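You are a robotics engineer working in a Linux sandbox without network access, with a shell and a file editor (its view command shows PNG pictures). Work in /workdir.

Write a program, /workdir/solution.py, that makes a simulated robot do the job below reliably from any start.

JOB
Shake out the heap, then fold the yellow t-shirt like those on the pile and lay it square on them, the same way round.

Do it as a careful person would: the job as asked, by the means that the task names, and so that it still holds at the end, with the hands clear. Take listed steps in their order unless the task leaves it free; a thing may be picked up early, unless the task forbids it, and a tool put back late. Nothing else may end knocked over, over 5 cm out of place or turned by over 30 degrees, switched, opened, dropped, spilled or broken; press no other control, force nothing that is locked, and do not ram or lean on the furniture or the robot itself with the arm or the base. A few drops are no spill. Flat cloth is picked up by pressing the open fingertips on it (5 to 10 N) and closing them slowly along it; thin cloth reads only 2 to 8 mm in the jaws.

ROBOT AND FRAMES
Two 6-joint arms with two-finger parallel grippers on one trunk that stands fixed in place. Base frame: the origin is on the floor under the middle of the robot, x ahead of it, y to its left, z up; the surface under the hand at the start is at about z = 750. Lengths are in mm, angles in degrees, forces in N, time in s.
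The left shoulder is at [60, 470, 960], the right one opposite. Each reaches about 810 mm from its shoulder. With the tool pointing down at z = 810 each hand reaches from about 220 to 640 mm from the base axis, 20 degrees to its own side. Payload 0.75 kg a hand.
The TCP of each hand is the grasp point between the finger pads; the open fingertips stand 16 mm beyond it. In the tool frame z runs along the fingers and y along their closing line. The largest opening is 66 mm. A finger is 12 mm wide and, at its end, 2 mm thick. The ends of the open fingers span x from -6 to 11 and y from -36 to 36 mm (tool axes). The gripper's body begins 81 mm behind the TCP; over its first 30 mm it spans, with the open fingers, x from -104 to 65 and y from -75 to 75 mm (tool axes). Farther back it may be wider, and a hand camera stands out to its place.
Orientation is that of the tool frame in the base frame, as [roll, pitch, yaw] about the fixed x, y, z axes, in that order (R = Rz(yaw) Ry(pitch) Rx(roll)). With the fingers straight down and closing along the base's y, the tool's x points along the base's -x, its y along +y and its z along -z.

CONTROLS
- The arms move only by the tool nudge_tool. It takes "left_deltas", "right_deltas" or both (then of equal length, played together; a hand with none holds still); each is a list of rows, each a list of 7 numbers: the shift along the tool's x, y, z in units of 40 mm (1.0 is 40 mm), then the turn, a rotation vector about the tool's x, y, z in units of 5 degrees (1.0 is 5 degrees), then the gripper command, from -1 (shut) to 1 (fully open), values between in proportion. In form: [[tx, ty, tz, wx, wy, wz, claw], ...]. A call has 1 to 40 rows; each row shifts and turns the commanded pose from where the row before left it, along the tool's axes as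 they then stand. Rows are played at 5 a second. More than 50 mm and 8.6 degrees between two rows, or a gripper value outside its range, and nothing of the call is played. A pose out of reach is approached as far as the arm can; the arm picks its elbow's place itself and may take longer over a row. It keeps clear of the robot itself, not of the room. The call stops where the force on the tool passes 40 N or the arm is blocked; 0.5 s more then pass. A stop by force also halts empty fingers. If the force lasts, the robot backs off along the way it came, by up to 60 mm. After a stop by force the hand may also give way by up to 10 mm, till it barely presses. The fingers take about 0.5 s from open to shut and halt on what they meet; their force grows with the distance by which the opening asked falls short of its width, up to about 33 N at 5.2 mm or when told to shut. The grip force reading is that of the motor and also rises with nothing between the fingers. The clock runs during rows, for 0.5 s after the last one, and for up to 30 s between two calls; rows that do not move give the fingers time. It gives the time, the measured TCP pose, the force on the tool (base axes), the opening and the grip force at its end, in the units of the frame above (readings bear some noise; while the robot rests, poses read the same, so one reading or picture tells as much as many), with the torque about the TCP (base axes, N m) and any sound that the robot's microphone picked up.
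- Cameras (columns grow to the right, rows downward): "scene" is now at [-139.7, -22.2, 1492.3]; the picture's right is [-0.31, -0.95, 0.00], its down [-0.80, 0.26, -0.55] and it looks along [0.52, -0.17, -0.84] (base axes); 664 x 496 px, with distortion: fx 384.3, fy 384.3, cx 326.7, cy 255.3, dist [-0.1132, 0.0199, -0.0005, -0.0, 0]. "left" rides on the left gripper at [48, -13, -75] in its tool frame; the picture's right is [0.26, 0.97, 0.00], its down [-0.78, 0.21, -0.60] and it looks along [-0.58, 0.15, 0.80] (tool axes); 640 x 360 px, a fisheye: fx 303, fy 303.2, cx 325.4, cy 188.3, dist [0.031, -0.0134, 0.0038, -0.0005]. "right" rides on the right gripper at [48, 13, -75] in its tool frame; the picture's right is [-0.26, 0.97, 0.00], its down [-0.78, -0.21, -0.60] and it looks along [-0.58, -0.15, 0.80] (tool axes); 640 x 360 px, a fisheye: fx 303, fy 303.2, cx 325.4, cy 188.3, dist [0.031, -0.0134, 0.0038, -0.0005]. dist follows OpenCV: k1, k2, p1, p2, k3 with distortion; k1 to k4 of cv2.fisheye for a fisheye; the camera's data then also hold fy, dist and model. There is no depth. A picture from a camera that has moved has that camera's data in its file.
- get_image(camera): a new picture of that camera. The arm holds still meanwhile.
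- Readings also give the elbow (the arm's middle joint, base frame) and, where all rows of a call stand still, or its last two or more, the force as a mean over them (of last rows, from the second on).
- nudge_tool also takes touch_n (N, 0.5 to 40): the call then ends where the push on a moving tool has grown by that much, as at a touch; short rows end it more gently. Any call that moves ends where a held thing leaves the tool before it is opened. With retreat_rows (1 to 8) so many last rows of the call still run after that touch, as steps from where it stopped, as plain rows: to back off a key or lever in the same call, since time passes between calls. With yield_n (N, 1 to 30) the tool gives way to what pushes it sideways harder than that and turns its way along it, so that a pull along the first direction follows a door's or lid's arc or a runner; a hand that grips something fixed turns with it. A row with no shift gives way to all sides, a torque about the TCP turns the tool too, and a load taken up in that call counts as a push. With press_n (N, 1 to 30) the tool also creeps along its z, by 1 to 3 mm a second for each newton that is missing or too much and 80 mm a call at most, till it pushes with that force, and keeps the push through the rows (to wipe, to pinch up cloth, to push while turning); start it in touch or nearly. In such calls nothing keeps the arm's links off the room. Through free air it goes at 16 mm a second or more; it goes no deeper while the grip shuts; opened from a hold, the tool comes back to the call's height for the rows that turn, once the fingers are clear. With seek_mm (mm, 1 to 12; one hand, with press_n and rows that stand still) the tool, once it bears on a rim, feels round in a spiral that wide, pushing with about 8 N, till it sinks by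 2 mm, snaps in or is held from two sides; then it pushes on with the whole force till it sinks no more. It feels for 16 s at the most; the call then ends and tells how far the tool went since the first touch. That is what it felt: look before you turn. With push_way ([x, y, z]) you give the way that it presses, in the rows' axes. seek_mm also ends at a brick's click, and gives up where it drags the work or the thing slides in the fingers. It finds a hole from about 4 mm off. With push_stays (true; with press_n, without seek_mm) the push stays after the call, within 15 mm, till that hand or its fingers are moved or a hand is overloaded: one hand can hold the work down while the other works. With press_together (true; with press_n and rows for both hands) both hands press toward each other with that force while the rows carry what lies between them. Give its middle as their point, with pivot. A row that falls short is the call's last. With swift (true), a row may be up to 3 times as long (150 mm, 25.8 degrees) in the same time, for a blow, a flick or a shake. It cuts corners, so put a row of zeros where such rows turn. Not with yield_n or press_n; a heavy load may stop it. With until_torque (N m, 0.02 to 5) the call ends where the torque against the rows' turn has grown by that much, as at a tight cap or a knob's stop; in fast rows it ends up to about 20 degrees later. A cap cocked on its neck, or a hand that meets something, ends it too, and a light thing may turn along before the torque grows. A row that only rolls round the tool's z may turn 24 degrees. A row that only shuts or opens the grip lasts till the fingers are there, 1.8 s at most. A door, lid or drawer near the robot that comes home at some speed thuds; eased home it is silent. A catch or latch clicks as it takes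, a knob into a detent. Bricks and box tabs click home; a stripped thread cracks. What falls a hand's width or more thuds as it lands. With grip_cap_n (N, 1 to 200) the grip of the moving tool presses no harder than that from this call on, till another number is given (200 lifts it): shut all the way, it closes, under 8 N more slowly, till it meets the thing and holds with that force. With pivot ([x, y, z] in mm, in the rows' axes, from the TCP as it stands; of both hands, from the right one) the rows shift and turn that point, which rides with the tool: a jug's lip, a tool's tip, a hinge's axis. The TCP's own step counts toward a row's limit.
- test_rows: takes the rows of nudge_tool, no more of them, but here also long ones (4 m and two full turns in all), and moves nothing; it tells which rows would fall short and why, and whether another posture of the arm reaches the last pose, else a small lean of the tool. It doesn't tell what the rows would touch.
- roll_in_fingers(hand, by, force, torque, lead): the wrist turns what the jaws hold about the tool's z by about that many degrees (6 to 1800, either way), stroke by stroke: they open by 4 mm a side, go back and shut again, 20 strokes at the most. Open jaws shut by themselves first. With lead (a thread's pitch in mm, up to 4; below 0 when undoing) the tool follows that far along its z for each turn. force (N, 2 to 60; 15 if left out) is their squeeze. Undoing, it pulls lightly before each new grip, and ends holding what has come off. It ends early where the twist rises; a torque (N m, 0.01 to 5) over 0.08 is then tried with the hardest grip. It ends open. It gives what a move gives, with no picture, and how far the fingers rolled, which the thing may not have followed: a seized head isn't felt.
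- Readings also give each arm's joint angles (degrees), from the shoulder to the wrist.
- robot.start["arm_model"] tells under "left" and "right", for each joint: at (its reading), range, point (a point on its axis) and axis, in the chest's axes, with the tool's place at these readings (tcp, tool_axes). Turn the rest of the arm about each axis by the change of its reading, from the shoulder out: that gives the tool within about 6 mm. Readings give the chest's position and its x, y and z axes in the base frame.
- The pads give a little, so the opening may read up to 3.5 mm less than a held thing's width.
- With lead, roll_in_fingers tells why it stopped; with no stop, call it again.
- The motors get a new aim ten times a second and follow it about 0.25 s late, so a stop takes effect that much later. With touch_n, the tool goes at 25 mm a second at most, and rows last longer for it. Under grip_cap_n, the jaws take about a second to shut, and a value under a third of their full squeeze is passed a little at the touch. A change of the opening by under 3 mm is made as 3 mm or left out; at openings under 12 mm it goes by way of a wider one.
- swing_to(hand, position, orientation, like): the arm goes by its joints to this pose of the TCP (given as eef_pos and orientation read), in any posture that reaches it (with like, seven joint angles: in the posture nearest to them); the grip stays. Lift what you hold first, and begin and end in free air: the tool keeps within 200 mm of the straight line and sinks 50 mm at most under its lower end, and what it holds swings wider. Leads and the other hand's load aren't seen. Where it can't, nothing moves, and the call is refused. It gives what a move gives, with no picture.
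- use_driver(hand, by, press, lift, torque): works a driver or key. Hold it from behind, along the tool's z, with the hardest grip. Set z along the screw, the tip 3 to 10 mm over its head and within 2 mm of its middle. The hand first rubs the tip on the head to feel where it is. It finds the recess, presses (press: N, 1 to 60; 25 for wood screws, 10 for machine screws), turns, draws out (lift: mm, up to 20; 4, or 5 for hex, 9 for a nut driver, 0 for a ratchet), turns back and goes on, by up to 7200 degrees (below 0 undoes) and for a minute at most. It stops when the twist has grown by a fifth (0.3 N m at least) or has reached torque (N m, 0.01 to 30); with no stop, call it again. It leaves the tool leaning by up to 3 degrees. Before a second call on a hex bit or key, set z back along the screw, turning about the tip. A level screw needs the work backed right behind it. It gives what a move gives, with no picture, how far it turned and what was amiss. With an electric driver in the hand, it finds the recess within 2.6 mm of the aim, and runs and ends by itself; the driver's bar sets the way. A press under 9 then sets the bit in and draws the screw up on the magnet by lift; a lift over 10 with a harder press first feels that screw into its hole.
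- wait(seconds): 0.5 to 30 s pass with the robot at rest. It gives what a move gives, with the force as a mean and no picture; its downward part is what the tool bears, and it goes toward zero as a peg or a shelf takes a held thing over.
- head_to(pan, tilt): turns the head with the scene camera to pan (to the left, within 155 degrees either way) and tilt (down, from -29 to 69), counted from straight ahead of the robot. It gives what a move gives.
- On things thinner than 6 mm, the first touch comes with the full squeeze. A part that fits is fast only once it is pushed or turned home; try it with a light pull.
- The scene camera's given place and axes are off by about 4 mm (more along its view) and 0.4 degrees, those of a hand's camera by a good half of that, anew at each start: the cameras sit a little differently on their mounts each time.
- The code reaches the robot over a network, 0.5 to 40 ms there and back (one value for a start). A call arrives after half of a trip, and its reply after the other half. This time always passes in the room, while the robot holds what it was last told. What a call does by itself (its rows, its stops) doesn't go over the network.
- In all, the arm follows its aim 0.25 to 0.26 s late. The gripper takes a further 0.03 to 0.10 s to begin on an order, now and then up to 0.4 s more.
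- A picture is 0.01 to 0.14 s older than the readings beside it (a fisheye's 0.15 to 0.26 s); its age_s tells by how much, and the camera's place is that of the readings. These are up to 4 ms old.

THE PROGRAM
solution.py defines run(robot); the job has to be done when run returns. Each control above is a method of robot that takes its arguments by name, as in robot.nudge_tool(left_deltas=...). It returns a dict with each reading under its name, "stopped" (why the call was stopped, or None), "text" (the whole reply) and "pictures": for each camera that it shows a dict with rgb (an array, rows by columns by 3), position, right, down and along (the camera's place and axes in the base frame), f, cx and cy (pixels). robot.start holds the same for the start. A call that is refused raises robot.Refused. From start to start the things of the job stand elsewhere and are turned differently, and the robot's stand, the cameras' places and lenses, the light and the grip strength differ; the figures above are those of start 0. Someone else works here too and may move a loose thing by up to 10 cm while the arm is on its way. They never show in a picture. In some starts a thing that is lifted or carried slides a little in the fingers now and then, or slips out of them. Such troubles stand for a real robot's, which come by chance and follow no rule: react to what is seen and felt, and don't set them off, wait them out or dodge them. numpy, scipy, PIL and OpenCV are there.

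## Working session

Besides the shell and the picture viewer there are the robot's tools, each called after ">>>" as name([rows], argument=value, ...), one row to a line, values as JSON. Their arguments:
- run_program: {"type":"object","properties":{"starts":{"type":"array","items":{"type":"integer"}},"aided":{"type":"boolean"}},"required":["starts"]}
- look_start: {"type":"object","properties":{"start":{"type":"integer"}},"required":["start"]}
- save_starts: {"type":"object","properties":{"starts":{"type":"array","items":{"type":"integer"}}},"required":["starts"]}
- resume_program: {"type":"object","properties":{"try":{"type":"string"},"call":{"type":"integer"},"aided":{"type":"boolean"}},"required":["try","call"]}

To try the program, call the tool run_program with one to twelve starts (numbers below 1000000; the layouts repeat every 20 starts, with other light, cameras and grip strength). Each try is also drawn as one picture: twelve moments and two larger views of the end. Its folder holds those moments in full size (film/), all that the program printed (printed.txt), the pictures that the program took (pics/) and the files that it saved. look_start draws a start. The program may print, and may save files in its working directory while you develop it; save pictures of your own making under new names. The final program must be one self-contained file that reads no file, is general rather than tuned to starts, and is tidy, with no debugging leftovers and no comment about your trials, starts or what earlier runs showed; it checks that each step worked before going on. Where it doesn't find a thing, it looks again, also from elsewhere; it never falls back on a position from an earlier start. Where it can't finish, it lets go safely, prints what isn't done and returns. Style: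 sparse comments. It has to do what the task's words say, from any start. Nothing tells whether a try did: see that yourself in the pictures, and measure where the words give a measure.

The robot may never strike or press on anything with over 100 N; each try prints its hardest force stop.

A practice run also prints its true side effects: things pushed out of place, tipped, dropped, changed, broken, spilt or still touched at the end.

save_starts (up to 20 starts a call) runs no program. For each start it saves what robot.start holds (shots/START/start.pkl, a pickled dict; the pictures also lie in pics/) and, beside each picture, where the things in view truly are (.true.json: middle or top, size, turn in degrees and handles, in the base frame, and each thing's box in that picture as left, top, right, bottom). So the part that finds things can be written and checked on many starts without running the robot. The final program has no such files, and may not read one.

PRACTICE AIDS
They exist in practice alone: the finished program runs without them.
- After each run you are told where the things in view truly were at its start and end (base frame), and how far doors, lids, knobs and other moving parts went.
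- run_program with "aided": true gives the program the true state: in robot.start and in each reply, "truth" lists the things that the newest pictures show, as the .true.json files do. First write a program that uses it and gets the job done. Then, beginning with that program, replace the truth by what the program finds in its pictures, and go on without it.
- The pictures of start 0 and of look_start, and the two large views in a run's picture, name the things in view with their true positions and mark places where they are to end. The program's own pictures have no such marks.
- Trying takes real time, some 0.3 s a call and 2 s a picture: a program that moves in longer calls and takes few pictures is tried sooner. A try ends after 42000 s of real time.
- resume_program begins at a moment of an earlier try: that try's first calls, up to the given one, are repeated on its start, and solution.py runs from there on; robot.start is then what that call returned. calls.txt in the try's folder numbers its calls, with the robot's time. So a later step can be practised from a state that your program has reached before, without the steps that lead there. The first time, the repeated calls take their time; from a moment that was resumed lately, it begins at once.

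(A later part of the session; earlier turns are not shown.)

```bash
cd /workdir; cat m/b_vis.py; cat m/b2_board.py
```

```text
# ---------------------------------------------------------------- seeing

RES = 2.0
XS, YS = np.arange(1000, 150, -RES), np.arange(800, -800, -RES)


def project(pic, points):
    d = np.asarray(points, float) - pic['position']
    x, y, z = d @ pic['right'], d @ pic['down'], d @ pic['along']
    k = np.asarray(pic['dist'], float)
    if pic.get('model') == 'fisheye':
        r = np.hypot(x, y) + 1e-9
        t = np.arctan2(r, z)
        s = t * (1 + k[0] * t**2 + k[1] * t**4 + k[2] * t**6 + k[3] * t**8) / r
        u, v = x * s, y * s
    else:
        x, y = x / np.maximum(z, 1e-3), y / np.maximum(z, 1e-3)
        r2 = x * x + y * y
        s = 1 + k[0] * r2 + k[1] * r2**2 + k[4] * r2**3
        u = x * s + 2 * k[2] * x * y + k[3] * (r2 + 2 * x * x)
        v = y * s + k[2] * (r2 + 2 * y * y) + 2 * k[3] * x * y
    return np.stack([pic['f'] * u + pic['cx'], pic.get('fy', pic['f']) * v + pic['cy']], -1)


def sample(pic, xy, z):
    uv = project(pic, np.dstack([xy, np.broadcast_to(z, xy.shape[:2])])).astype(np.float32)
    return cv2.remap(np.ascontiguousarray(pic['rgb']), uv[..., 0], uv[..., 1], cv2.INTER_LINEAR).astype(np.float32)


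def to_xy(px):
    px = np.asarray(px, float)
    return np.stack([XS[0] - RES * px[..., 1], YS[0] - RES * px[..., 0]], -1)


def to_px(xy):
    xy = np.asarray(xy, float)
    return np.stack([(YS[0] - xy[..., 1]) / RES, (XS[0] - xy[..., 0]) / RES], -1)


GRID = np.dstack(np.meshgrid(XS, YS, indexing='ij'))


def top_view(pic, z):
    """The picture laid out on the level z, in units of the table's colour."""
    im = sample(pic, GRID, z)
    (c0, r0), (c1, r1) = to_px([[750, 350], [250, -350]]).astype(int)
    table = im[r0:r1:3, c0:c1:3].reshape(-1, 3)
    return im / np.median(table[table[:, 2] >= np.percentile(table[:, 2], 60)], 0)


def table_mask(pic):
    light = cv2.morphologyEx((top_view(pic, TABLE)[..., 0] > .6).astype(np.uint8), cv2.MORPH_OPEN, np.ones((9, 9)))
    top = max(cv2.findContours(light, cv2.RETR_EXTERNAL, cv2.CHAIN_APPROX_SIMPLE)[0], key=cv2.contourArea)
    return cv2.fillConvexPoly(0 * light, cv2.convexHull(top), 1)


def yellow(im):
    r, g, b = im[..., 0] + 1e-3, im[..., 1], im[..., 2]
    m = (b < 0.68 * r) & (g > 0.70 * r) & (r > 0.2)
    return cv2.morphologyEx(m.astype(np.uint8), cv2.MORPH_OPEN, np.ones((3, 3), np.uint8))


def corners(pose, hu, hv):
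    e, n = axes(pose[2])
    return np.array([pose[:2] + su * hu * e + sv * hv * n for su, sv in ((1, 1), (-1, 1), (-1, -1), (1, -1))])


def shirt_mask(pic, pile, z):
    m = yellow(top_view(pic, z))
    cam = np.asarray(pic['position'])
    hidden = [cam[:2] + (corners(pile, hu, hv) - cam[:2]) * (cam[2] - z) / (cam[2] - top)
              for top, hu, hv in ((750, 134, 124), (810, 124, 104))]
    cv2.fillConvexPoly(m, cv2.convexHull(to_px(np.vstack(hidden)).astype(np.int32)), 0)
    count, labels, stats, middles = cv2.connectedComponentsWithStats(m)
    near = [i for i in range(1, count)
            if abs(to_xy(middles[i])[1]) < 500 and to_xy(middles[i])[0] < 850 and stats[i, 4] > 1500]
    return ndi.binary_fill_holes(labels == max(near, key=lambda i: stats[i, 4], default=-1)).astype(np.uint8)


def outline(mask):
    c = max(cv2.findContours(mask, cv2.RETR_EXTERNAL, cv2.CHAIN_APPROX_NONE)[0], key=len)[:, 0]
    return to_xy(ndi.gaussian_filter1d(c.astype(float), 1.5, axis=0, mode='wrap'))


def edge_points(scene, mask, thick, eye):
    """The cloth's silhouette as another camera at eye would see it, with outward normals."""
    C = outline(mask)[::3]
    t = np.roll(C, -2, 0) - np.roll(C, 2, 0)
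    N = np.stack([t[:, 1], -t[:, 0]], -1) / (np.linalg.norm(t, axis=1, keepdims=True) + 1e-9)
    N *= np.sign(((C - C.mean(0)) * N).sum())

    def height(cam):
        away = C - cam[:2]
        return TABLE + 2 + (thick - 2) * np.clip(.3 + (N * away).sum(1) / np.linalg.norm(away, axis=1), 0, 1)
    cam = np.asarray(scene['position'])
    C = cam[:2] + (C - cam[:2]) * ((cam[2] - height(cam)) / (cam[2] - TABLE - thick / 2))[:, None]
    shown = C[:, 0] > 228
    return np.column_stack([C, height(np.asarray(eye))])[shown], np.column_stack([N, 0 * N[:, 0]])[shown]


def cloth_or_ground(pic, spread=1.):
    """1 where a hand's camera shows cloth, -1 where it shows the table, 0 on the fingers."""
    im = cv2.GaussianBlur(pic['rgb'], (0, 0), 1).astype(np.float32) + 1e-3
    light = im[..., 0] / np.percentile(im[..., 0], 85)
    pale, warm = im[..., 2] / im[..., 0], (im[..., 1] > .66 * im[..., 0]) & (light > 0.15)
    cloth = warm & (pale < min(.6, np.median(np.r_[pale[warm & (pale < .6)], .6]) + spread))
    above_fingers = np.arange(len(im))[:, None] < 95
    return cloth.astype(np.float32) - (~cloth & ((light > 0.35) | above_fingers & (light > 0.05)))


def find_tip(pic, guess, way, z):
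    """The cloth's outermost point along way near guess, in a hand's picture, or None."""
    d = np.dstack(np.meshgrid(*[np.arange(-45., 46)] * 2))
    cloth = ndi.binary_opening(sample(dict(pic, rgb=cloth_or_ground(pic, .16)), guess + d, z) > .5, np.ones((7, 7)))
    edge = d[cloth & ~ndi.binary_erosion(cloth) & (np.linalg.norm(d, axis=-1) < 32)]
    if len(edge) < 15:
        return None
    merit = edge @ way - (edge ** 2).sum(1) / 60
    return guess + edge[merit > merit.max() - 1.5].mean(0)


def hand_offset(pic, tip, P, N):
    """How far the fingertips truly are from where they are read: fits the hand camera's pose to the cloth's edge."""
    side = cloth_or_ground(pic)
    x, prior = np.zeros(6), np.array([7, 7, 3, 3, 3, 3.])

    def seen(y, Q):
        return project(pic, tip + (Q - tip - y[:3]) @ rot(y[3:], 1))
    for reach in (44, 30, 20, 12, 8, 6):
        uv = seen(x, P)
        normal = (seen(x, P + np.cross([0, 0, 1], N)) - uv)[:, ::-1] * [1, -1]
        normal *= (np.sign((normal * (seen(x, P + N) - uv)).sum(1)) / (np.linalg.norm(normal, axis=1) + 1e-9))[:, None]
        line = (uv[:, None] + np.arange(-reach - 4, reach + 5)[:, None] * normal[:, None]).astype(np.float32)
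        profile = cv2.remap(side, line[..., 0], line[..., 1], cv2.INTER_LINEAR)
        edge = ndi.correlate1d(profile, np.array([1, 1, 1, 1, 0, -1, -1, -1, -1]) / 8, axis=1)[:, 4:-4]
        k = np.argmax(edge - 0.2 * abs(np.arange(-reach, reach + 1)) / reach, 1)
        good = edge[np.arange(len(k)), k] > 0.7
        if good.sum() < 15:
            return None
        target = (uv + (k - reach)[:, None] * normal)[good]
        sigma, soft = 750 / np.linalg.norm(P[good] - pic['position'], axis=1) + 0.5, max(1, reach / 8)

        def residual(y):
            r = ((seen(y, P[good]) - target) * normal[good]).sum(1) / sigma
            return np.r_[0.35 * np.sign(r) * soft * np.sqrt(np.log1p((r / soft) ** 2)), y / prior]
        x = least_squares(residual, x, max_nfev=8).x
    return x


def far_ends(C):
    """The two points of an outline that lie farthest apart, each with the way it points."""
    apart = np.linalg.norm(C[:, None] - C, axis=-1)
    right, left = sorted(C[list(np.unravel_index(apart.argmax(), apart.shape))], key=lambda p: p[1])
    a = heading(left - right)
    near = C[np.linalg.norm(C - left, axis=1) < 50]
    return {'left': (near[(near @ dirv(a - 50)).argmax()], dirv(a - 50), -9 * dirv(a - 10)),
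            'right': (right, -dirv(a), 9 * dirv(a))}


def third_corner(C):
    """The point that lies farthest from the line between the far ends, and the end that is farther from it."""
    ends = [p for p, _, _ in far_ends(C).values()]
    corner = C[abs(local(C, ends[0], heading(ends[1] - ends[0]))[1]).argmax()]
    both = sorted((corner, max(ends, key=lambda p: np.linalg.norm(p - corner))), key=lambda p: -p[1])
    ways = [dirv(heading(p - C[np.linalg.norm(C - p, axis=1) < 60].mean(0))) for p in both]
    return {h: (p, way, -12 * way) for h, p, way in zip(HANDS, both, ways)}


def find_hem(C, depth=120):
    """How well the outline shows a hem, a straight edge of the body's width with square corners, and its heading."""
    def cover(t, off, low, high):
        best, i = np.zeros(12), (t - low) / (high - low) * 12
        on = (i >= 0) & (i < 12)
        np.maximum.at(best, i[on].astype(int), np.exp(-(off[on] / 9) ** 2))
        return best.mean()
    found = [(0, 0)]
    for a in range(-180, 180, 3):
        u, v = local(C, 0, a)
        top = np.percentile(u, 93)
        band = v[(u > top - depth) & (u < top - 25)]
        if len(band) < 20 or np.ptp(band) < 250:
            continue
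        mid = (band.max() + band.min()) / 2
        left, right = np.median(band[band > mid]), np.median(band[band < mid])
        edge = u[(u > top - 30) & (v < left - 20) & (v > right + 20)]
        if 250 < left - right < 360 and len(edge) >= 20:
            hem = np.median(edge)
            sides = cover(u, v - left, hem - depth, hem - 15) * cover(u, v - right, hem - depth, hem - 15)
            found.append(((cover(v, u - hem, right + 15, left - 15) ** 2 * sides) ** .25, a))
    return max(found)


def end_corners(C, a, apart=45):
    u = C @ dirv(a)
    edge = C[u > np.percentile(u, 93) - 60]
    ways = sorted((dirv(a + apart), dirv(a - apart)), key=lambda way: -way[1])
    return {h: (edge[(edge @ way).argmax()], way, -13 * way) for h, way in zip(HANDS, ways)}


def strip_frame(C, a=0, depth=(30, 380)):
    """The middle of the hem and the heading from the collar to the hem, from the two side edges."""
    for _ in range(3):
        e, n = axes(a)
        u, v = C @ e, C @ n
        hem = np.percentile(u, 95)
        band = (u < hem - depth[0]) & (u > max(hem - depth[1], u.min() + 50))
        mid = (v[band].max() + v[band].min()) / 2
        sides = [np.polyfit(u[on] - hem, v[on], 1) for on in (band & (v > mid), band & (v < mid))]
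        origin = hem * e + (sides[0][1] + sides[1][1]) / 2 * n
        a += np.degrees(np.arctan((sides[0][0] + sides[1][0]) / 2))
    return origin, a


def collar(C, origin, a):
    u, v = local(C, origin, a)
    near = v[u < u.min() + 16]
    return origin + (u.min() + 8) * dirv(a) + (near.max() + near.min()) / 2 * dirv(a + 90)


def packet_frame(C, a):
    """The collar of a folded shirt and the heading from there to the middle of the fold."""
    a += wrap(cv2.minAreaRect(C.astype(np.float32))[2] - a, 90)
    neck = collar(C, C.mean(0), a)
    u, v = local(C, neck, a)
    near_fold = v[abs(u - u.max() + 45) < 15]
    return neck, a + heading([u.max() - 45, np.percentile(near_fold, [15, 85]).mean()])


def local(C, origin, a):
    e, n = axes(a)
    return (C - origin) @ e, (C - origin) @ n


def half_width(u, v, at):
    return np.percentile(np.r_[0, v[(abs(u - at) < 10) & (v > 0)]], 80)


def motif(pic, z, middle, radius):
    """The points of the white print near middle."""
    im = top_view(pic, z)
    cloth = yellow(im)
    inside = ndi.binary_fill_holes(cloth) & (cloth == 0) & (im[..., 2] > .8 * im[..., 0])
    return GRID[inside & (np.linalg.norm(GRID - middle, axis=-1) < radius)]


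BOARD = np.array([130., 120.])


def lookup(im, xy):
    px = to_px(xy)
    return ndi.map_coordinates(im, [px[..., 1], px[..., 0]], order=1)


def ring(inset, count=24):
    t, (hu, hv) = np.linspace(-1, 1, count), BOARD - inset
    return np.concatenate([np.column_stack(np.broadcast_arrays(u * hu, v * hv))
                           for u, v in ((t, 1), (t, -1), (1, t), (-1, t))])


def placed(poses, points):
    return poses[..., None, :2] + turned(points, poses[..., None, 2])


def around(pose, shifts, turns):
    return pose + np.stack(np.meshgrid(shifts, shifts, turns), -1).reshape(-1, 3)


def find_board(pic, last=None):
    """Middle and collar heading of the pile's board, a slate face in a light rim, or None."""
    im = top_view(pic, TABLE + 12)
    r, g, b = im[..., 0], im[..., 1], im[..., 2]
    slate = (r > .2) & (r < .6) & (b > .93 * r) & (g > np.where(r > .3, .97, 1.04) * r) & (abs(g - b) < .1 * g)
    cloth = ndi.binary_fill_holes(yellow(im)).astype(np.float32)
    band = cv2.blur((slate & (GRID[..., 0] > 215)) * cv2.dilate(cloth, np.ones((31, 31), np.uint8)), (5, 5))
    bare = cv2.blur((b > .6) * (1 - cloth), (5, 5))
    seeds = GRID[::5, ::5][((cv2.blur(cloth, (90, 90)) > .4) & (cv2.blur(band, (130, 130)) > .012))[::5, ::5]]
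    poses = np.array([(*p, a) for p in seeds for a in range(0, 90, 6)]).reshape(-1, 3)
    score = (lookup(band - bare, placed(poses, ring(15, 12))) - lookup(band, placed(poses, ring(-5, 12)))).mean(-1)
    top = top_view(pic, PILE_TOP - 6)
    while len(poses) and score.max() > 0:
        pose = poses[score.argmax()].copy()
        score[np.linalg.norm(poses[:, :2] - pose[:2], axis=1) < 60] = 0
        white = GRID[(top[..., 2] > .8 * top[..., 0]) & (np.linalg.norm(GRID - pose[:2], axis=-1) < 85)]
        if last is None and len(white) < 200:
            continue
        far_end = heading(pose[:2] - white.mean(0)) if last is None else last[2]
        pose[2] = wrap(far_end + wrap(pose[2] - far_end, 90))
        for step in (3, 1):
            near = around(pose, step * np.arange(-5., 6), step * np.arange(-2, 2.1, .5))
            face = placed(near, ring(10))
            rise = (lookup(r, placed(near, ring(2.5))) - lookup(r, face)).clip(-.1, .35)
            rim = (lookup(band, face) * (rise + .1)).mean(-1)
            pose = near[rim.argmax()]
        if rim.max() > .08:
            return pose
    return None
```

```bash
cd /workdir; cat m/d_job.py
```

```text
# ---------------------------------------------------------------- the job

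HEM = np.array([632., 5])
FLAT_SHIRT = np.array([(10, 165), (-270, 165), (-290, 205), (-430, 205),
                       (-430, -205), (-290, -205), (-270, -165), (10, -165)])


def pair(middle, half, z, pitch, a=0):
    return {h: outward(h, v3(middle + SIDE[h] * half * dirv(a + 90), z), pitch) for h in HANDS}


def other(h):
    return HANDS[h == 'left']


class Job:
    def __init__(self, robot):
        self.robot, self.arms = robot, Arms(robot)
        self.board = self.home = self.pic = self.mask = None
        self.thick, self.pushed, self.laid, self.doubted = 8, False, False, False

    def survey(self, thick=8):
        """Finds the board and the shirt with the hands out of the way, turning the head if one is missing."""
        for pan in (None, -20, 20, 0):
            if pan is not None:
                self.robot.head_to(pan=pan, tilt=50)
            pic = self.arms.picture()
            board = find_board(pic, self.board)
            print('board', board, 'true', self.robot.true('shirt board'))  #D
            if board is None:
                continue
            self.board = board
            if not self.pushed:
                self.home = board
            if self.laid:
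                self.pic, self.mask = pic, np.zeros(GRID.shape[:2], np.uint8)
                return None
            if shirt_mask(pic, board, TABLE).any():
                return self.look(thick, pic)
        raise Trouble('the shirt or the pile is not in sight')

    def look(self, thick, pic=None):
        self.pic, self.thick = pic or self.arms.picture(), thick
        self.mask = shirt_mask(self.pic, self.board, TABLE + thick / 2)
        if not self.mask.any():
            raise Trouble('the shirt is not in sight')
        return outline(self.mask)

    # -- the board

    def slide_board(self, cost, there):
        """Pushes the board toward lower cost till there(board) holds, and tells whether it does."""
        extra = 0
        for count in range(8):
            before = self.board
            self.survey(24)
            if there(self.board) or count == 7:
                break
            extra = min(extra + 7, 14) if count and miss(self.board, before) < 6 else 0
            on_table = clearance(1 - table_mask(self.pic))
            plan = (plan_stroke(self.board, cost, clearance(self.mask), on_table)
                    or plan_stroke(self.board, cost, clearance(ndi.binary_erosion(self.mask, iterations=9)), on_table))
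            print('goal', self.home, 'plan', plan and (plan[0][0].round(), plan[0][-1].round(), plan[1:]))  #D
            if not plan:
                break
            self.pushed = True
            stroke(self.arms, *plan, extra)
        return there(self.board)

    def make_room(self):
        area = np.zeros(GRID.shape[:2], np.uint8)
        room = clearance(cv2.fillPoly(area, [to_px(HEM + FLAT_SHIRT).astype(np.int32)], 1))

        def cost(Q):
            in_the_way = np.maximum(20 - room(placed(Q, RIM)), 0).sum(-1)
            return 2 * in_the_way + .1 * (awkwardness(Q) + miss(Q, self.home)) + 2 * too_far(Q)
        return self.slide_board(cost, lambda Q: room(placed(Q, RIM)).min() > 4)

    def bring_near(self):
        self.slide_board(lambda Q: awkwardness(Q) + .05 * miss(Q, self.home), lambda Q: stretch_of_left(Q) < 786)
        if stretch_of_left(self.board) > 805:
            raise Trouble('the pile could not be brought within reach of both hands')

    def push_back(self):
        if self.pushed:
            self.slide_board(lambda Q: miss(Q, self.home), lambda Q: miss(Q, self.home) < 22)
            off = self.board - self.home
            if np.linalg.norm(off[:2]) > 45 or abs(off[2]) > 27:
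                raise Trouble('the pile is not back in its place')

    def to_board(self, p):
        return (abs(np.array(local(p, self.board[:2], self.board[2]))) - BOARD).max()

    # -- gripping

    def hover(self, targets, opening, gap):
        self.arms.move(*[{h: fit(h, v3(p, z) - gap * R[:, 2], R, opening) for h, (p, R) in targets.items()}
                         for z in (855, TABLE + 20 + gap / 3)])

    def line_up(self, targets, opening):
        """Hovers over the targets (hand: place, orientation) and corrects them by the hands' cameras."""
        self.hover(targets, opening, 60)
        fixed = {}
        for h, (p, R) in targets.items():
            pic = self.arms.picture(h)
            edge = edge_points(self.pic, self.mask, self.thick, pic['position'])
            off = hand_offset(pic, self.arms.pose(h)[0], *edge)
            print('   align', h, off)  #D
            if off is None:
                if not self.doubted:
                    self.doubted = True
                    raise Trouble('the shirt is not where it was seen')
                off = np.zeros(6)
            fixed[h] = p - off[:2], rot(off[3:] * [1, 1, 0], -1) @ R
        return fixed

    def pinch(self, targets, opening, level):
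        """Presses the open fingertips on the cloth and closes them along it."""
        arms, down, slope = self.arms, {}, {}
        for h, (p, R) in targets.items():
            R = fit(h, v3(p, 742), R)[1]
            slope[h] = abs(R[2, 1]) / 2 + .02
            down[h] = v3(p, level + slope[h] * opening), R, opening
        arms.move({h: (p + [0, 0, 28], R, w) for h, (p, R, w) in down.items()}, dict(down, step=20), touching=True)
        for before, after in ((opening, 16), (16, 0)):
            arms.press(targets)
            closing = {h: by((0, 0, -2 - slope[h] * (before - after)), after) for h in targets}
            arms.move(dict(closing, rows=1 + (before - after) // 16), touching=True)
        arms.move(each(by((0, 0, 2), 0), targets))

    def take(self, targets, inward, opening, level=750, dip=2, shift=8, least=.6):
        """Pinches edges with both hands; one that caught too little tries again. Returns where they took hold."""
        targets, empty = {h: (p, dipped(R, inward[h], dip)) for h, (p, R) in targets.items()}, list(targets)
        for _ in range(3):
            self.pinch({h: targets[h] for h in empty}, opening, level)
            empty = [h for h in empty if self.arms.width(h) <= least]
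            if not empty:
                return {h: p for h, (p, _) in targets.items()}
            print('   RETRY', empty)  #D
            self.arms.move(each(by((0, 0, 14), 20), empty), each(by((0, 0, 30), opening), empty))
            for h in empty:
                targets[h] = targets[h][0] + shift * inward[h], dipped(targets[h][1], inward[h], 4)
        raise Trouble('the fingers caught no cloth')

    def take_tips(self, tips, opening, z, pitch=15):
        """tips gives each hand a point of the outline, the way it points and the grip's offset from it."""
        targets = {h: (p + offset, outward(h, v3(p + offset, 742), pitch)[1]) for h, (p, _, offset) in tips.items()}
        inward = {h: offset / np.linalg.norm(offset) for h, (_, _, offset) in tips.items()}
        self.hover(targets, 50, 24)
        for h, (p, way, offset) in tips.items():
            tip = find_tip(self.arms.picture(h), p, way, z)
            print('   tip', h, p, tip)  #D
            if tip is None:
                raise Trouble('the shirt is not where it was seen')
            targets[h] = tip + offset + np.clip(25 - self.to_board(p + offset), 0, 16) * inward[h], targets[h][1]
        self.take(targets, inward, opening, dip=3)
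        self.arms.move(each(by((0, 0, 90)), tips))
        self.still_held(tips)

    def still_held(self, hands=HANDS):
        if not all(self.arms.holds(h) for h in hands):
            raise Trouble('the cloth slipped from a hand')

    def stretch(self, middle, z, pitch, slack, span):
        """Lifts the cloth and moves the hands apart, more slowly near the expected span, till it holds them back."""
        arms = self.arms
        half = min(np.linalg.norm(arms.aim['left'][0] - arms.aim['right'][0]) / 2 + slack, span / 2 - 10)
        arms.move(pair(middle, half, z, pitch))
        while half < 290:
            half += np.clip(span / 2 - half, 11, 30)
            arms.move(pair(middle, half, z, pitch))
            self.still_held()
            pull = (arms.lag('right') - arms.lag('left'))[1]
            if pull > 15:
                return half - (pull - 8) / 2
        return half

    def set_down(self):
        """Lays down whatever the hands hold, drawn out on the middle of the table, and clears them."""
        arms = self.arms
        holding = [h for h in HANDS if arms.holds(h)]
        lifted = any(arms.aim[h][0][2] > 870 for h in holding)
        if lifted and len(holding) == 1:
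            h = holding[0]
            arms.withdraw([other(h)])
            arms.move({h: outward(h, (430, 65 - SIDE[h] * 110, 1200), 55)}, {}, {},
                      {h: outward(h, (430, 65 + SIDE[h] * 200, 800), 10)})
        elif lifted:
            half = np.linalg.norm(arms.aim['left'][0] - arms.aim['right'][0]) / 2
            arms.move(pair((540, 40), half, 1130, 50), pair((300, 40), half, 800, 35))
        arms.withdraw()

    def twice(self, step, *args):
        try:
            return step(*args)
        except Trouble as trouble:
            print('Trying again:', trouble)
            print(traceback.format_exc())  #D
            self.set_down()
        return step(*args)

    # -- spreading

    def draw_in(self, tips):
        """Brings cloth that lies too far to one side to the middle with the hand of that side."""
        h = min(HANDS, key=lambda h: distance(h, tips[h][0]))
        self.take_tips({h: tips[h]}, 36, TABLE + 8)
        self.arms.move({h: by((0, 0, 60))})
        self.set_down()

    def hang_by_ends(self, tips):
        """Stretches the cloth between two ends and lays it down with the lower edge away from the robot."""
        arms, y = self.arms, HEM[1] + 65
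        self.take_tips(tips, 36, TABLE + 8)
        half = self.stretch((480, y), 1200, 55, 20, 440)
        arms.move(pair((620, y), half, 1100, 55), pair((290, y), half, 790, 0))
        self.still_held()
        arms.move(each(by(opening=40)), each(by((0, 0, 25), back=50)), each(by((0, 0, 45))))
        arms.park()

    def shake(self, half):
        def at(z):
            return pair(HEM - [270, 0], half, z, 45)
        self.arms.move(*[leg for z in (1300, 1190, 1300, 1190) for leg in (at(z), {})], at(1240), swift=True)

    def shake_by_hem(self, tips):
        """Shakes the shirt by the corners of its hem and draws it out flat, hem away from the robot."""
        arms = self.arms
        self.take_tips(tips, 38, TABLE + 3)
        half = self.stretch(HEM - [270, 0], 1230, 45, -10, 284) - 4
        self.shake(half)

        def at(u, z):
            return pair(HEM + [u, 0], half, z, 30)
        arms.move(at(-420, 1200), {}, at(-380, 1120), at(-60, 830), at(0, 768))
        self.still_held()
        arms.move(each(by(opening=24)), each(by((22, 0, 8))), each(by((0, 0, 60), back=20)))
        arms.park()

    def shake_by_collar(self, a):
        """Opens a badly folded shirt again and lays it down with the hem away from the robot."""
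        arms, half = self.arms, 54
        self.take_tips(end_corners(self.look(8), a + 180, 20), 28, TABLE + 4, 38)
        arms.move(pair(HEM - [270, 0], half, 1230, 45))
        self.shake(half)
        arms.move(pair((610, HEM[1]), half, 1170, 60), {}, pair((590, HEM[1]), half, 1090, 55),
                  pair((275, HEM[1]), half, 790, 40))
        self.still_held()
        arms.withdraw()

    def spread(self):
        """Returns the frame of the shirt once it lies flat on its front."""
        def within_reach(tips):
            return all(distance(h, p) < 735 for h, (p, _, _) in tips.items())
        hung, patience = False, 2
        for _ in range(12):
            self.make_room()
            C = outline(self.mask)
            score, a = find_hem(C)
            again, hung, face_up = hung, False, False
            print('hem', score * 100, a, 'area', self.mask.sum() * RES ** 2 / 1000)  #D
            if score > .75:
                C = self.look(8, self.pic)
                origin, b = strip_frame(C, a, (30, 180))
                (u, v), area = local(C, origin, b), self.mask.sum() * RES ** 2
                face_up = len(motif(self.pic, TABLE + 4, origin - 270 * dirv(b), 90)) > 400
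                if not face_up and u.min() < -400 and area > 124000 and abs(b) < 10 and np.linalg.norm(origin - HEM) < 40:
                    if area > 133000 and half_width(u, v, -20) + half_width(u, -v, -20) > 288 or not patience:
                        return origin, b
                    patience -= 1
            try:
                if face_up:
                    self.draw_in(far_ends(C))
                elif score > .75 and within_reach(end_corners(C, a)):
                    self.shake_by_hem(end_corners(C, a))
                elif again and within_reach(third_corner(C)):
                    self.hang_by_ends(third_corner(C))
                elif within_reach(far_ends(C)):
                    self.hang_by_ends(far_ends(C))
                    hung = True
                else:
                    self.draw_in(far_ends(C))
            except Trouble as trouble:
                print('Trying again:', trouble)
                print(traceback.format_exc())  #D
                self.set_down()
        raise Trouble('the shirt would not lie flat')

    # -- folding

    def edge(self, h, origin, a):
        """The shirt's heading and its outline along that heading and out toward the hand's side."""
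        C = self.look(8)
        a = heading(origin - collar(C, origin, a))
        u, v = local(C, origin, a)
        print('measure', a, [round(half_width(u, s * v, t)) for t in (-35, -120, -215, -290, -330, -385) for s in (1, -1)])  #D
        if abs(np.percentile(u, 92)) > 30 or u.min() > -385:
            raise Trouble('the shirt no longer lies straight')
        return a, u, SIDE[h] * v

    def turn_in(self, side, a, grips):
        """Turns in the edge on one side; grips gives hands a place on it, the way to go and how high to lift."""
        arms, n = self.arms, SIDE[side] * dirv(a + 90)
        pitches, targets = np.array([tool(a, t) for t in range(41)]), {}
        for h, (p, way, _) in grips.items():
            upright = pitches[reachable(h, v3(p + way, 770), pitches).argmax()]
            targets[h] = p, upright if h == side else outward(h, v3(p, 742))[1]
        targets = self.line_up(targets, 32)
        G = self.take(targets, each(-n), 32)

        def at(h, f, rise, z):
            p = v3(G[h] + f * grips[h][1], z + rise * grips[h][2])
            return fit(h, p, targets[h][1]) if h == side else outward(h, p, 22)
        arms.move(*[dict({h: at(h, *point) for h in grips}, step=30)
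                    for point in ((.12, .6, 752), (.4, 1, 755), (.7, .95, 755), (1, 0, 768))])
        across = [h for h in grips if h != side]
        arms.move(each(by(opening=22), grips), each(by(v3(-15 * n, 12)), across), each(by(v3(-25 * n, 35)), across),
                  {h: by(v3(-28 * n, 5 if h == side else 30)) for h in grips}, {side: by((0, 0, 80))})
        arms.park()

    def fold_side(self, side, origin, a):
        """Folds one side in: the hand of that side takes the hem's corner, the other one the sleeve."""
        a, u, v = self.edge(side, origin, a)
        e, n, near = dirv(a), SIDE[side] * dirv(a + 90), other(side)
        hem, sleeve = half_width(u, v, -35) - 4, min(half_width(u, v, V['u']) - 12, 218)
        if min(hem, sleeve) > 125:
            p = origin + V['u'] * e + sleeve * n
            while sleeve > 150 and (distance(near, p) > 728 or self.to_board(p) < 14):
                sleeve, p = sleeve - 2, p - 2 * n
            print('fold', side, hem, sleeve)  #D
            self.turn_in(side, a, {side: (origin - 30 * e + hem * n, (180 - 2 * hem) * n + 8 * e, min(.85 * (hem - 89), 62)),
                                   near: (p, (V['end'] - 2 * sleeve) * n, .65 * (sleeve - 84))})

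    def tuck_in(self, side, origin, a):
        """Turns in what still stands out on one side, and returns the shirt's heading."""
        for _ in range(3):
            a, u, v = self.edge(side, origin, a)
            width, at = max((half_width(u, v, at), at) for at in (-30, *range(-350, -269, 10)))
            if width < 102:
                break
            n = SIDE[side] * dirv(a + 90)
            print('tuck', side, width, at)  #D
            self.turn_in(side, a, {side: (origin + at * dirv(a) + (width - 6) * n, -max(2 * width - 190, 42) * n,
                                          max(.8 * (width - 100), 24))})
        return a

    def fold_half(self, a, want=219):
        """Carries the hem up to the shoulders, turning the hands over with it."""
        arms = self.arms
        C = self.look(14)
        origin, a = strip_frame(C, a)
        (e, n), (u, v) = axes(a), local(C, origin, a)
        print('strip', origin, a, [round(half_width(u, s * v, t)) for t in (-28, -120, -215, -310, -385) for s in (1, -1)])  #D
        if u.min() > -380 or abs(v).max() > 140:
            raise Trouble('the shirt does not lie in a strip')
        targets = {h: (origin - 28 * e + SIDE[h] * (half_width(u, SIDE[h] * v, -28) - 18) * n, sideways(h, a, 18, 180))
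                   for h in HANDS}
        G = self.take(self.line_up(targets, 50), {h: -SIDE[h] * n for h in HANDS}, 50, 758, dip=0, shift=4)

        def at(u, z, tilt, roll):
            return dict({h: fit(h, v3(G[h] + (u + 28) * e, z), sideways(h, a, tilt, roll)) for h in HANDS}, step=36)
        arms.move(at(-28, 810, 25, 170), at(-28, 925, 45, 120))
        self.still_held()
        u, v = local(self.look(14), origin, a)
        top = u[abs(v) < 62].min()
        hem = top + 52
        arms.move(at(hem * .4, 905, 50, 90), at(hem * .78, 860, 45, 55), at(hem * .96, 815, 40, 40), at(hem, 783, 36, 36))
        for _ in range(2):
            self.still_held()
            u, v = local(self.look(30), origin, a)
            length = np.median(u[(abs(v) < 55) & (u > top + 150)]) - top
            print('top', top, 'length', length)  #D
            if abs(length - want) < 5:
                break
            hem += 1.5 * np.clip(want - length, -15, 15)
            arms.move(at(hem, 788, 36, 36), at(hem, 783, 36, 36))
        arms.move(each(by((0, 0, 5), 22), rows=2), dict({h: by(v3(SIDE[h] * 42 * n, 4)) for h in HANDS}, step=16),
                  each(by((0, 0, 60), back=30)))
        arms.park()
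        return a

    def packet_is_neat(self, a):
        C = self.look(24)
        u, v = local(C, *packet_frame(C, a))
        widths = np.array([[half_width(u, s * v, at) for at in range(50, 200, 15)] for s in (1, -1)])
        print('neat', u.max() + 8, widths.round().astype(int).tolist())  #D
        return 205 < u.max() + 8 < 255 and 66 < widths.min() and widths.max() < 108

    def turn_onto_pile(self, a, opening=64):
        """Lifts the packet by its fold, sets the collar on the pile's far end and lays it down chest up."""
        arms, C = self.arms, self.look(24)
        neck, a = packet_frame(C, a)
        (e, n), (u, v) = axes(a), local(C, neck, a)
        if not 180 < u.max() < 270:
            raise Trouble('the shirt no longer lies folded')

        def hand(h, a, side=0):
            return tool(a - SIDE[h] * 90, 26 + 4 * SIDE[h], SIDE[h] * side)
        seen = {}
        for h in HANDS:
            grip = np.median(u[(u > u.max() - 45) & (abs(SIDE[h] * v - 40) < 22)]) + 6 - opening / 2
            seen[h] = neck + grip * e + SIDE[h] * (half_width(u, SIDE[h] * v, grip - 11) - 22) * n
        targets = self.line_up({h: (seen[h], hand(h, a)) for h in HANDS}, opening)
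        self.take(targets, each(-e), opening, 757, dip=4, shift=-5, least=4.8)
        error = {h: targets[h][0] - seen[h] for h in HANDS}
        held = {h: local(arms.pose(h)[0][:2] - error[h], neck - 8 * e, a) for h in HANDS}
        print('packet', neck, a, 'held', np.array([held[h] for h in HANDS]).ravel(), 'error', np.ravel(list(error.values())))  #D
        trim = each(np.zeros(3))

        def at(frame, u, back, z, rise, side=0, opening=None):
            """back and rise count in lengths of the packet from the collar to each hand."""
            leg = {'step': 36}
            for h, (length, across) in held.items():
                p = placed(frame, np.array([[u - back * length, across + 7 * SIDE[h]]]))[0] + error[h]
                leg[h] = fit(h, v3(p, z + rise * length) + trim[h], hand(h, frame[2], side), opening)
            return leg

        def make_up():
            self.still_held()
            n = v3(dirv(self.board[2] + 90))
            squeeze = (arms.lag('left') - arms.lag('right')) @ n / 2
            trim.update({h: SIDE[h] * squeeze * n - arms.lag(h) for h in HANDS})
        table = np.r_[neck - 8 * e, a]
        arms.move(*[at(table, 0, f - 1, z, rise) for f, z, rise in ((.02, 800, 0), (.25, 765, .65), (.6, 775, 1), (.6, 850, 1))])
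        self.still_held()
        arms.move(at(self.board, 138, 0, 865, 1), {}, {}, at(self.board, 136, 0, 835, 1))
        moved = find_board(arms.picture(), self.board)
        print('at hang', moved, self.board)  #D
        if moved is not None and miss(moved, self.board) > 25:
            self.board = moved
            arms.move(at(self.board, 136, 0, 835, 1))
        make_up()
        arms.move(at(self.board, 136, 0, 822, 1), at(self.board, 138, .18, 820, .88, 1), at(self.board, 139, .32, 820, .78, 2))
        make_up()
        arms.move(*[at(self.board, 145, f, 820, rise, 8 * f) for f, rise in ((.5, .66), (.78, .33))])
        make_up()
        arms.move(*[at(self.board, 145, f, 820, rise, 8 * f) for f, rise in ((.94, .08), (1, .03))])
        arms.picture()  #D
        self.laid = True
        trim.update({h: trim[h] * [1, 1, 0] for h in HANDS})
        arms.move(dict(at(self.board, 117, 1, 838, 0, 0, opening), rows=4), at(self.board, 115, 1, 850, 0),
                  dict(at(self.board, 70, 1, 850, 0), step=16), at(self.board, 70, 1, 940, 0))
        arms.park()

    def check_pile(self):
        """Looks at the pile from above: it should show the print and be no larger than one folded shirt."""
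        if not self.laid:
            raise Trouble('the shirt is not on the pile')
        self.survey()
        arms, pile = self.arms, self.board
        R = tool(pile[2] - 90, -16)
        eye = v3(pile[:2] + 50 * dirv(pile[2] + 90), 1230)
        arms.move({'right': fit('right', eye - R @ [48, 13, -91], R, 66)}, {}, swift=True)
        pic = arms.picture('right')
        arms.park()
        d = np.dstack(np.meshgrid(*[np.arange(-220., 220, RES)] * 2))
        cloth = sample(dict(pic, rgb=cloth_or_ground(pic)), placed(pile, d), PILE_TOP + 18) > .5
        cloth = ndi.binary_opening(cloth, np.ones((5, 5)))
        size = sorted(cv2.minAreaRect(d[cloth].astype(np.float32))[1]) if cloth.any() else (0, 0)
        print('size', np.array(size), 'print', len(motif(self.pic, PILE_TOP + 30, pile[:2], 110)))  #D
        if not (164 < size[0] < 235 and 204 < size[1] < 275) or len(motif(self.pic, PILE_TOP + 30, pile[:2], 110)) < 400:
            raise Trouble('the shirt does not lie square on the pile')

    def fold_and_lay(self):
        self.robot.head_to(pan=0, tilt=50)
        self.arms.park()
        for last in (False, False, True):
            origin, a = self.spread()
            try:
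                for step in (self.fold_side, self.tuck_in):
                    for side in ('right', 'left'):
                        a = self.twice(step, side, origin, a) or a
                a = self.twice(self.fold_half, a)
                if not (self.packet_is_neat(a) and not V.pop('redo', 0) or last):
                    print('Trying again: the fold is not neat')
                    self.twice(self.shake_by_collar, a)
                    continue
                self.bring_near()
                return self.twice(self.turn_onto_pile, a)
            except Trouble as trouble:
                if last or self.laid:
                    raise
                print('Trying again:', trouble)
                print(traceback.format_exc())  #D
                self.set_down()


def run(robot):
    robot = Spy(robot)  #D
    job = Job(robot)
    choose(robot)  #D
    for step in (job.fold_and_lay, job.push_back, job.check_pile):
        try:
            step()
        except (Trouble, robot.Refused) as trouble:
            print('Not done:', trouble)
            print(traceback.format_exc())  #D
            try:
                job.set_down()
            except (Trouble, robot.Refused):
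                job.arms.withdraw()
    inspect(job)  #D
```

```bash
cd /workdir; cat m/t_plan.py; cat m/dry.py; cat m/fake.py; cat m/res.py
```

```text
import sys,time; sys.path.insert(0,'/workdir/m')
from lab import *
n=lib('a_base','b_vis','b2_board','c_push'); globals().update({k:v for k,v in n.items() if not k.startswith('__')})
H=[(400,-417,-9),(457,-375,25),(427,-331,-31),(419,-434,29),(455,-352,25),(435,-306,-3),(497,-311,-27),(371,-382,16),(467,-337,-3),(382,-352,-4),None,(423,-391,10),(418,-234,27),(470,-339,23),(382,-438,10),(484,-300,30),(493,-348,-14),(407,-327,3),(503,-329,-17),(401,-466,-1)]
HEM = np.array([632., 5])
FLAT_SHIRT = np.array([(10, 165), (-270, 165), (-290, 205), (-430, 205),(-430, -205), (-290, -205), (-270, -165), (10, -165)])
PACKET=np.array([(-110,95),(-370,95),(-370,-95),(-110,-95)])
n.update(eval('dict('+sys.argv[2]+')')); only=list(map(int,sys.argv[3:]))
table=clearance(1-((GRID[...,1]>-640)&(GRID[...,0]<900)&(GRID[...,0]>195)).astype(np.uint8))
flat,pack,none=clearance_of(HEM+FLAT_SHIRT),clearance_of(HEM+PACKET),clearance(np.zeros(GRID.shape[:2],np.uint8))
rng=np.random.default_rng(1); N=int(sys.argv[1])
for s,h in enumerate(H):
    if not h or only and s not in only: continue
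    S=Slider(table_mask(load(sorted(glob.glob(f'/workdir/runs/*_start{s}/pics/00[1-4]_scene.png'))[-1])))
    home=np.array(h,float); t=time.time()
    back=lambda Q:(astray(Q,home)/.62)**4
    Vb=S.values(back)
    near=lambda Q:read(Vb,Q)+(np.maximum(stretch_of_left(Q)-765,0)/22)**2*1+np.maximum(12-pack(placed(Q,RIM)).min(-1),0)
    Vn=S.values(near)
    room=lambda Q:read(Vn,Q)+np.maximum(5-flat(placed(Q,RIM)),0).sum(-1)
    Vr=S.values(room); dt=time.time()-t
    R=[]
    for k in range(N):
        b=home.copy(); log=[]; cnt=[]; ends=[]
        for goal,V,cl in ((room,Vr,none),(near,Vn,pack),(back,Vb,none)):
            for c in range(8):
                K=S.plan(b+rng.normal(0,[2,2,.5]),goal,V,cl)
                if K is None: break
                d=K[-1,2]-K[0,2]; L=np.linalg.norm(K[-1,:2]-K[0,:2]); b=np.r_[K[-1,:2]+turned(b[:2]-K[0,:2],d)+rng.normal(0,5+L/60,2),b[2]+d+rng.normal(0,2.5)]
                log.append(f"[off {off_radial(K[0]):.0f} p{14*can_push(K,14).all()} -> {b.round().astype(int).tolist()}]")
            cnt.append(c); ends.append(b.copy()); log.append('|')
        R.append((sum(cnt),stretch_of_left(ends[1]),astray(b,home),flat(placed(ends[0],RIM)).min()))
        if k==0 or astray(b,home)>.9 or stretch_of_left(ends[1])>800: first=" ".join(log)
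    R=np.array(R); print(s,h,f'dt {dt:.1f} V {read(Vr,home[None])[0]:.1f} strokes {R[:,0].mean():.1f} max {R[:,0].max():.0f} stretch {R[:,1].mean():.0f} max {R[:,1].max():.0f} bad {((R[:,2]>.9)|(R[:,1]>805)).mean():.2f} astray {R[:,2].mean():.2f} max {R[:,2].max():.2f} room {R[:,3].min():.0f}\n      ',first)
import sys,os,importlib.util; sys.path[:0]=['/workdir','/workdir/m']
os.chdir('/workdir/tmp')
sp=importlib.util.spec_from_file_location('fk','/workdir/m/fake.py'); fk=importlib.util.module_from_spec(sp); sp.loader.exec_module(fk)
import solution as so, numpy as np, cv2, time
def place(q,o,a): return np.array(o)+q[:,:1]*so.dirv(a)+q[:,1:]*so.dirv(a+90)
def sym(L): return np.array(L+[(u,-v) for u,v in L[::-1]],float)
AFTER_A=sym([(0,157),(-170,157),(-190,230),(-270,230)])
FLAT=sym([(0,157),(-260,157),(-300,230),(-370,210),(-432,50)])
STRIP=sym([(0,69),(-412,92),(-428,50),(-415,1)])
PACK=sym([(-152,95),(-352,88),(-371,50),(-358,1)])
real=so.shirt_mask
for s in map(int,sys.argv[1:]):
    f=fk.Fake(s); st={'k':0}; rng=np.random.default_rng(s); A=rng.uniform(-4,4); O=so.HEM+rng.uniform(-10,10,2)+[6,0]
    def sm(pic,pile,z):
        if st['k']==0: return real(pic,st['b0'],z)
        q={1:place(AFTER_A,(520,80),rng.uniform(-1,1)-15),2:place(FLAT,O,A),3:place(STRIP,O,A),4:place(PACK,O,A)}[st['k']]
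        m=np.zeros((len(so.XS),len(so.YS)),np.uint8); cv2.fillPoly(m,[so.to_px(q).astype(np.int32)],1); return m
    so.shirt_mask=sm; so.hand_offset=lambda *a:np.zeros(6); so.find_tip=lambda pic,g,w,z:g
    def board(pic=None,last=None):
        t=[t for t in f.truth if t['name']=='shirt board'][0]; return np.array([*t['centre'][:2],so.wrap(t['yaw']+90)])
    so.find_board=board; st['b0']=board()
    def stroke(arms,K,h,p,x,o=so.__dict__.setdefault('o_stroke',so.stroke)):
        o(arms,K,h,p); b=board(); d=K[-1,2]-K[0,2]; c=K[-1,:2]+so.turned(b[:2]-K[0,:2],d)+rng.normal(0,7,2); d+=rng.normal(0,3)
        print('   stroke',st['k'],h,p,np.round(b),'->',np.round(c),round(b[2]+d),'left',round(so.stretch_of_left(np.r_[c,b[2]+d])))
        for t in f.truth[1:]: t['centre'][:2]=c; t['yaw']=b[2]+d-90
    so.stroke=stroke
    def stage(name,k):
        o=so.__dict__.setdefault('o_'+name,getattr(so.Job,name))
        def g(self,*a,**kw):
            if name=='fold_half': st['k']=3
            r=o(self,*a,**kw); st['k']=k; return r
        setattr(so.Job,name,g)
    for name,k in (("hang_by_ends",1),("shake_by_hem",2),("fold_half",4)): stage(name,k)
    so.Job.stretch=lambda self,m,z,p,slack,span:(self.arms.move(so.pair(m,230 if span>300 else 152,z,p)),230 if span>300 else 152)[1]; so.table_mask=lambda p:((so.GRID[...,1]>-620)&(so.GRID[...,0]<900)).astype(np.uint8); so.Arms.width=lambda s,h:max(s.state[h+'_gripper_width'],7)
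    t0=time.time(); so.run(f); print(s,'time',round(f.t),'cpu',round(time.time()-t0),[l.strip().split(', in ')[-1] for l in open('log.txt') if 'SHORT' in l or 'Not done' in l or 'again' in l or 'File' in l]); os.system('cp log.txt last.txt'); so.LOG.truncate(0); so.LOG.seek(0)
import pickle, json, sys, numpy as np
sys.path.insert(0,'/workdir/lib')
import ik, fake as f0
from scipy.spatial.transform import Rotation as Rot
class Fake(f0.Fake):
    def swing_to(s, hand, position, orientation, like=None):
        s.p[hand]=np.array(position); s.R[hand]=Rot.from_euler('xyz',orientation,degrees=True).as_matrix()
        s.q[hand]=ik.ik(hand,np.array(like)[ik.J],s.p[hand],s.R[hand])[0]; s.t+=2
        return s.reply()
    def reply(s):
        r=f0.Fake.reply(s)
        for h in s.q: r[h+'_contact_force']=[0,0,max(0,3*(757-(s.p[h]+16*s.R[h][:,2])[2]))]
        return r
    def nudge_tool(s, **k):
        r=f0.Fake.nudge_tool(s, **k)
        for h in s.q:
            if s.q[h][4]<8 or abs(s.q[h][3])>140: s.w(h+' wrist',1,np.round(s.q[h]).tolist())
        if s.warn:
            f=sys._getframe(1); t=[]
            while f: t.append(f'{f.f_code.co_name}:{f.f_lineno}'); f=f.f_back
            w={k:v for k,v in s.warn.items() if 'low' not in k or 'pinch' not in str(t)}; s.warn={}
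            if w: print('   ',[x for x in t if not x.startswith(('move','call','nudge'))][:3],w)
        return r
"""python3 m/res.py RUN : the end state from above, in the pile's frame, with its outline and the 25 mm limit"""
import sys,re,ast; sys.path.insert(0,'/workdir/m')
from lab import *
from scipy.optimize import minimize
n=lib('a_base','b_vis','b2_board'); globals().update({k:n[k] for k in 'sample project placed ring axes local rot v3 dirv'.split()})
A=lambda s:np.array(re.findall(r'-?\d+\.?\d*(?:e[-+]\d+)?',s),float)
def register(pic,b):
    im=cv2.GaussianBlur(pic['rgb'].astype(np.float32),(0,0),.8); r,g,bl=im[...,0]+1,im[...,1],im[...,2]
    white=np.percentile(im[...,2],80)
    tab=np.median(im[im[...,2]>=white],0); im=im/tab; r,g,bl=im[...,0]+1e-3,im[...,1],im[...,2]
    slate=((r>.17)&(r<.6)&(bl>.93*r)&(g>1.0*r)&(bl<1.12*g)).astype(np.float32); bare=(bl>.62).astype(np.float32); rim=((r>.5)&(bl<.8*r)&(bl>.55*r)).astype(np.float32)
    P=[np.column_stack([placed(b,ring(k,30)),np.full(120,762)]) for k in (11,3,-7)]
    def cam(x):
        R=rot(x[:3],1); return dict(pic,position=pic['position']+x[3:]*4,**{k:R@pic[k] for k in('right','down','along')})
    best=None
    for sig,starts in ((6,[np.array([i,j,0,0,0,0.]) for i in(-4,0,4) for j in(-4,0,4)]),(2,None),(1,None)):
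        S,B,M=[cv2.GaussianBlur(m,(0,0),sig) for m in(slate,bare,rim)]
        def f(x):
            U=[project(cam(x),p)[:,::-1].T for p in P]; L=lambda m,k:n['ndi'].map_coordinates(m,U[k],order=1).mean()
            return -(L(S,0)-L(B,0)+.5*L(M,1)-L(S,2)+.5*L(B,2))+.0008*(x**2).sum()
        best=min((minimize(f,x,method='Powell',options=dict(xtol=.05,ftol=1e-3)) for x in starts or [best.x]),key=lambda r:r.fun)
    return cam(best.x)
T=[]
for d in sorted(sum([glob.glob(f'/workdir/runs/{r}'+('' if 'start' in r else '_start*')) for r in sys.argv[1:]],[]),key=lambda d:(d.split('/')[-1][:3],int(d.split('start')[-1]))):
    L=open(d+'/log.txt').read()
    if 'END shirt board' not in L: continue
    E=[A(x) for x in re.findall(r'^END .*?(\[.*)',L,re.M)]; b=np.r_[E[-1][:2],E[-1][3]+90]; top=max(E,key=lambda e:e[2]); p=np.r_[top[:2],top[3]+90]
    pic=register(load(sorted(glob.glob(d+'/pics/*right.png'))[-1]),b)
    K=1.3; U,V=np.meshgrid(np.arange(165,-165,-1/K),np.arange(150,-150,-1/K),indexing='ij'); e,nn=axes(p[2])
    im=sample(pic,p[:2]+U[...,None]*e+V[...,None]*nn,822+(-U/115*8).clip(-8,8))[...,::-1].clip(0,255).astype(np.uint8).copy()
    px=lambda u,v:(int((150-v)*K),int((165-u)*K))
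    for m,c in((0,(255,0,0)),(25,(0,0,255)),(-25,(0,0,255))): cv2.rectangle(im,px(114.5+m,94.5+m),px(-114.5-m,-94.5-m),c,1)
    t=re.findall(r'^    T (.*)',L,re.M)[-1]; a=A(t); own,neck,cor=a[:12].reshape(4,3),a[12:15],a[20:32].reshape(4,3)
    for q,c in [(neck,(255,0,0))]+[(q,(0,0,255)) for q in own]+[(q,(0,160,0)) for q in cor]: cv2.circle(im,px(*local(q[:2],p[:2],p[2])),3,c,-1)
    print(d.split('/')[-1],'neck',np.round(local(neck[:2],p[:2],p[2])),'centre',np.round(local(a[17:19],p[:2],p[2])),'top',a[16],'pile on board',np.round(local(p[:2],b[:2],b[2])),p[2]-b[2])
    v=re.findall(r'^variant.*',L,re.M); cv2.putText(im,d.split('/')[-1]+' '+re.sub(r"[{}' ]",'',v[0].split('{')[1] if v and '{' in v[0] else ''),(5,15),0,.45,(255,0,0),1)
    T.append(im)
mont(T,4)
```

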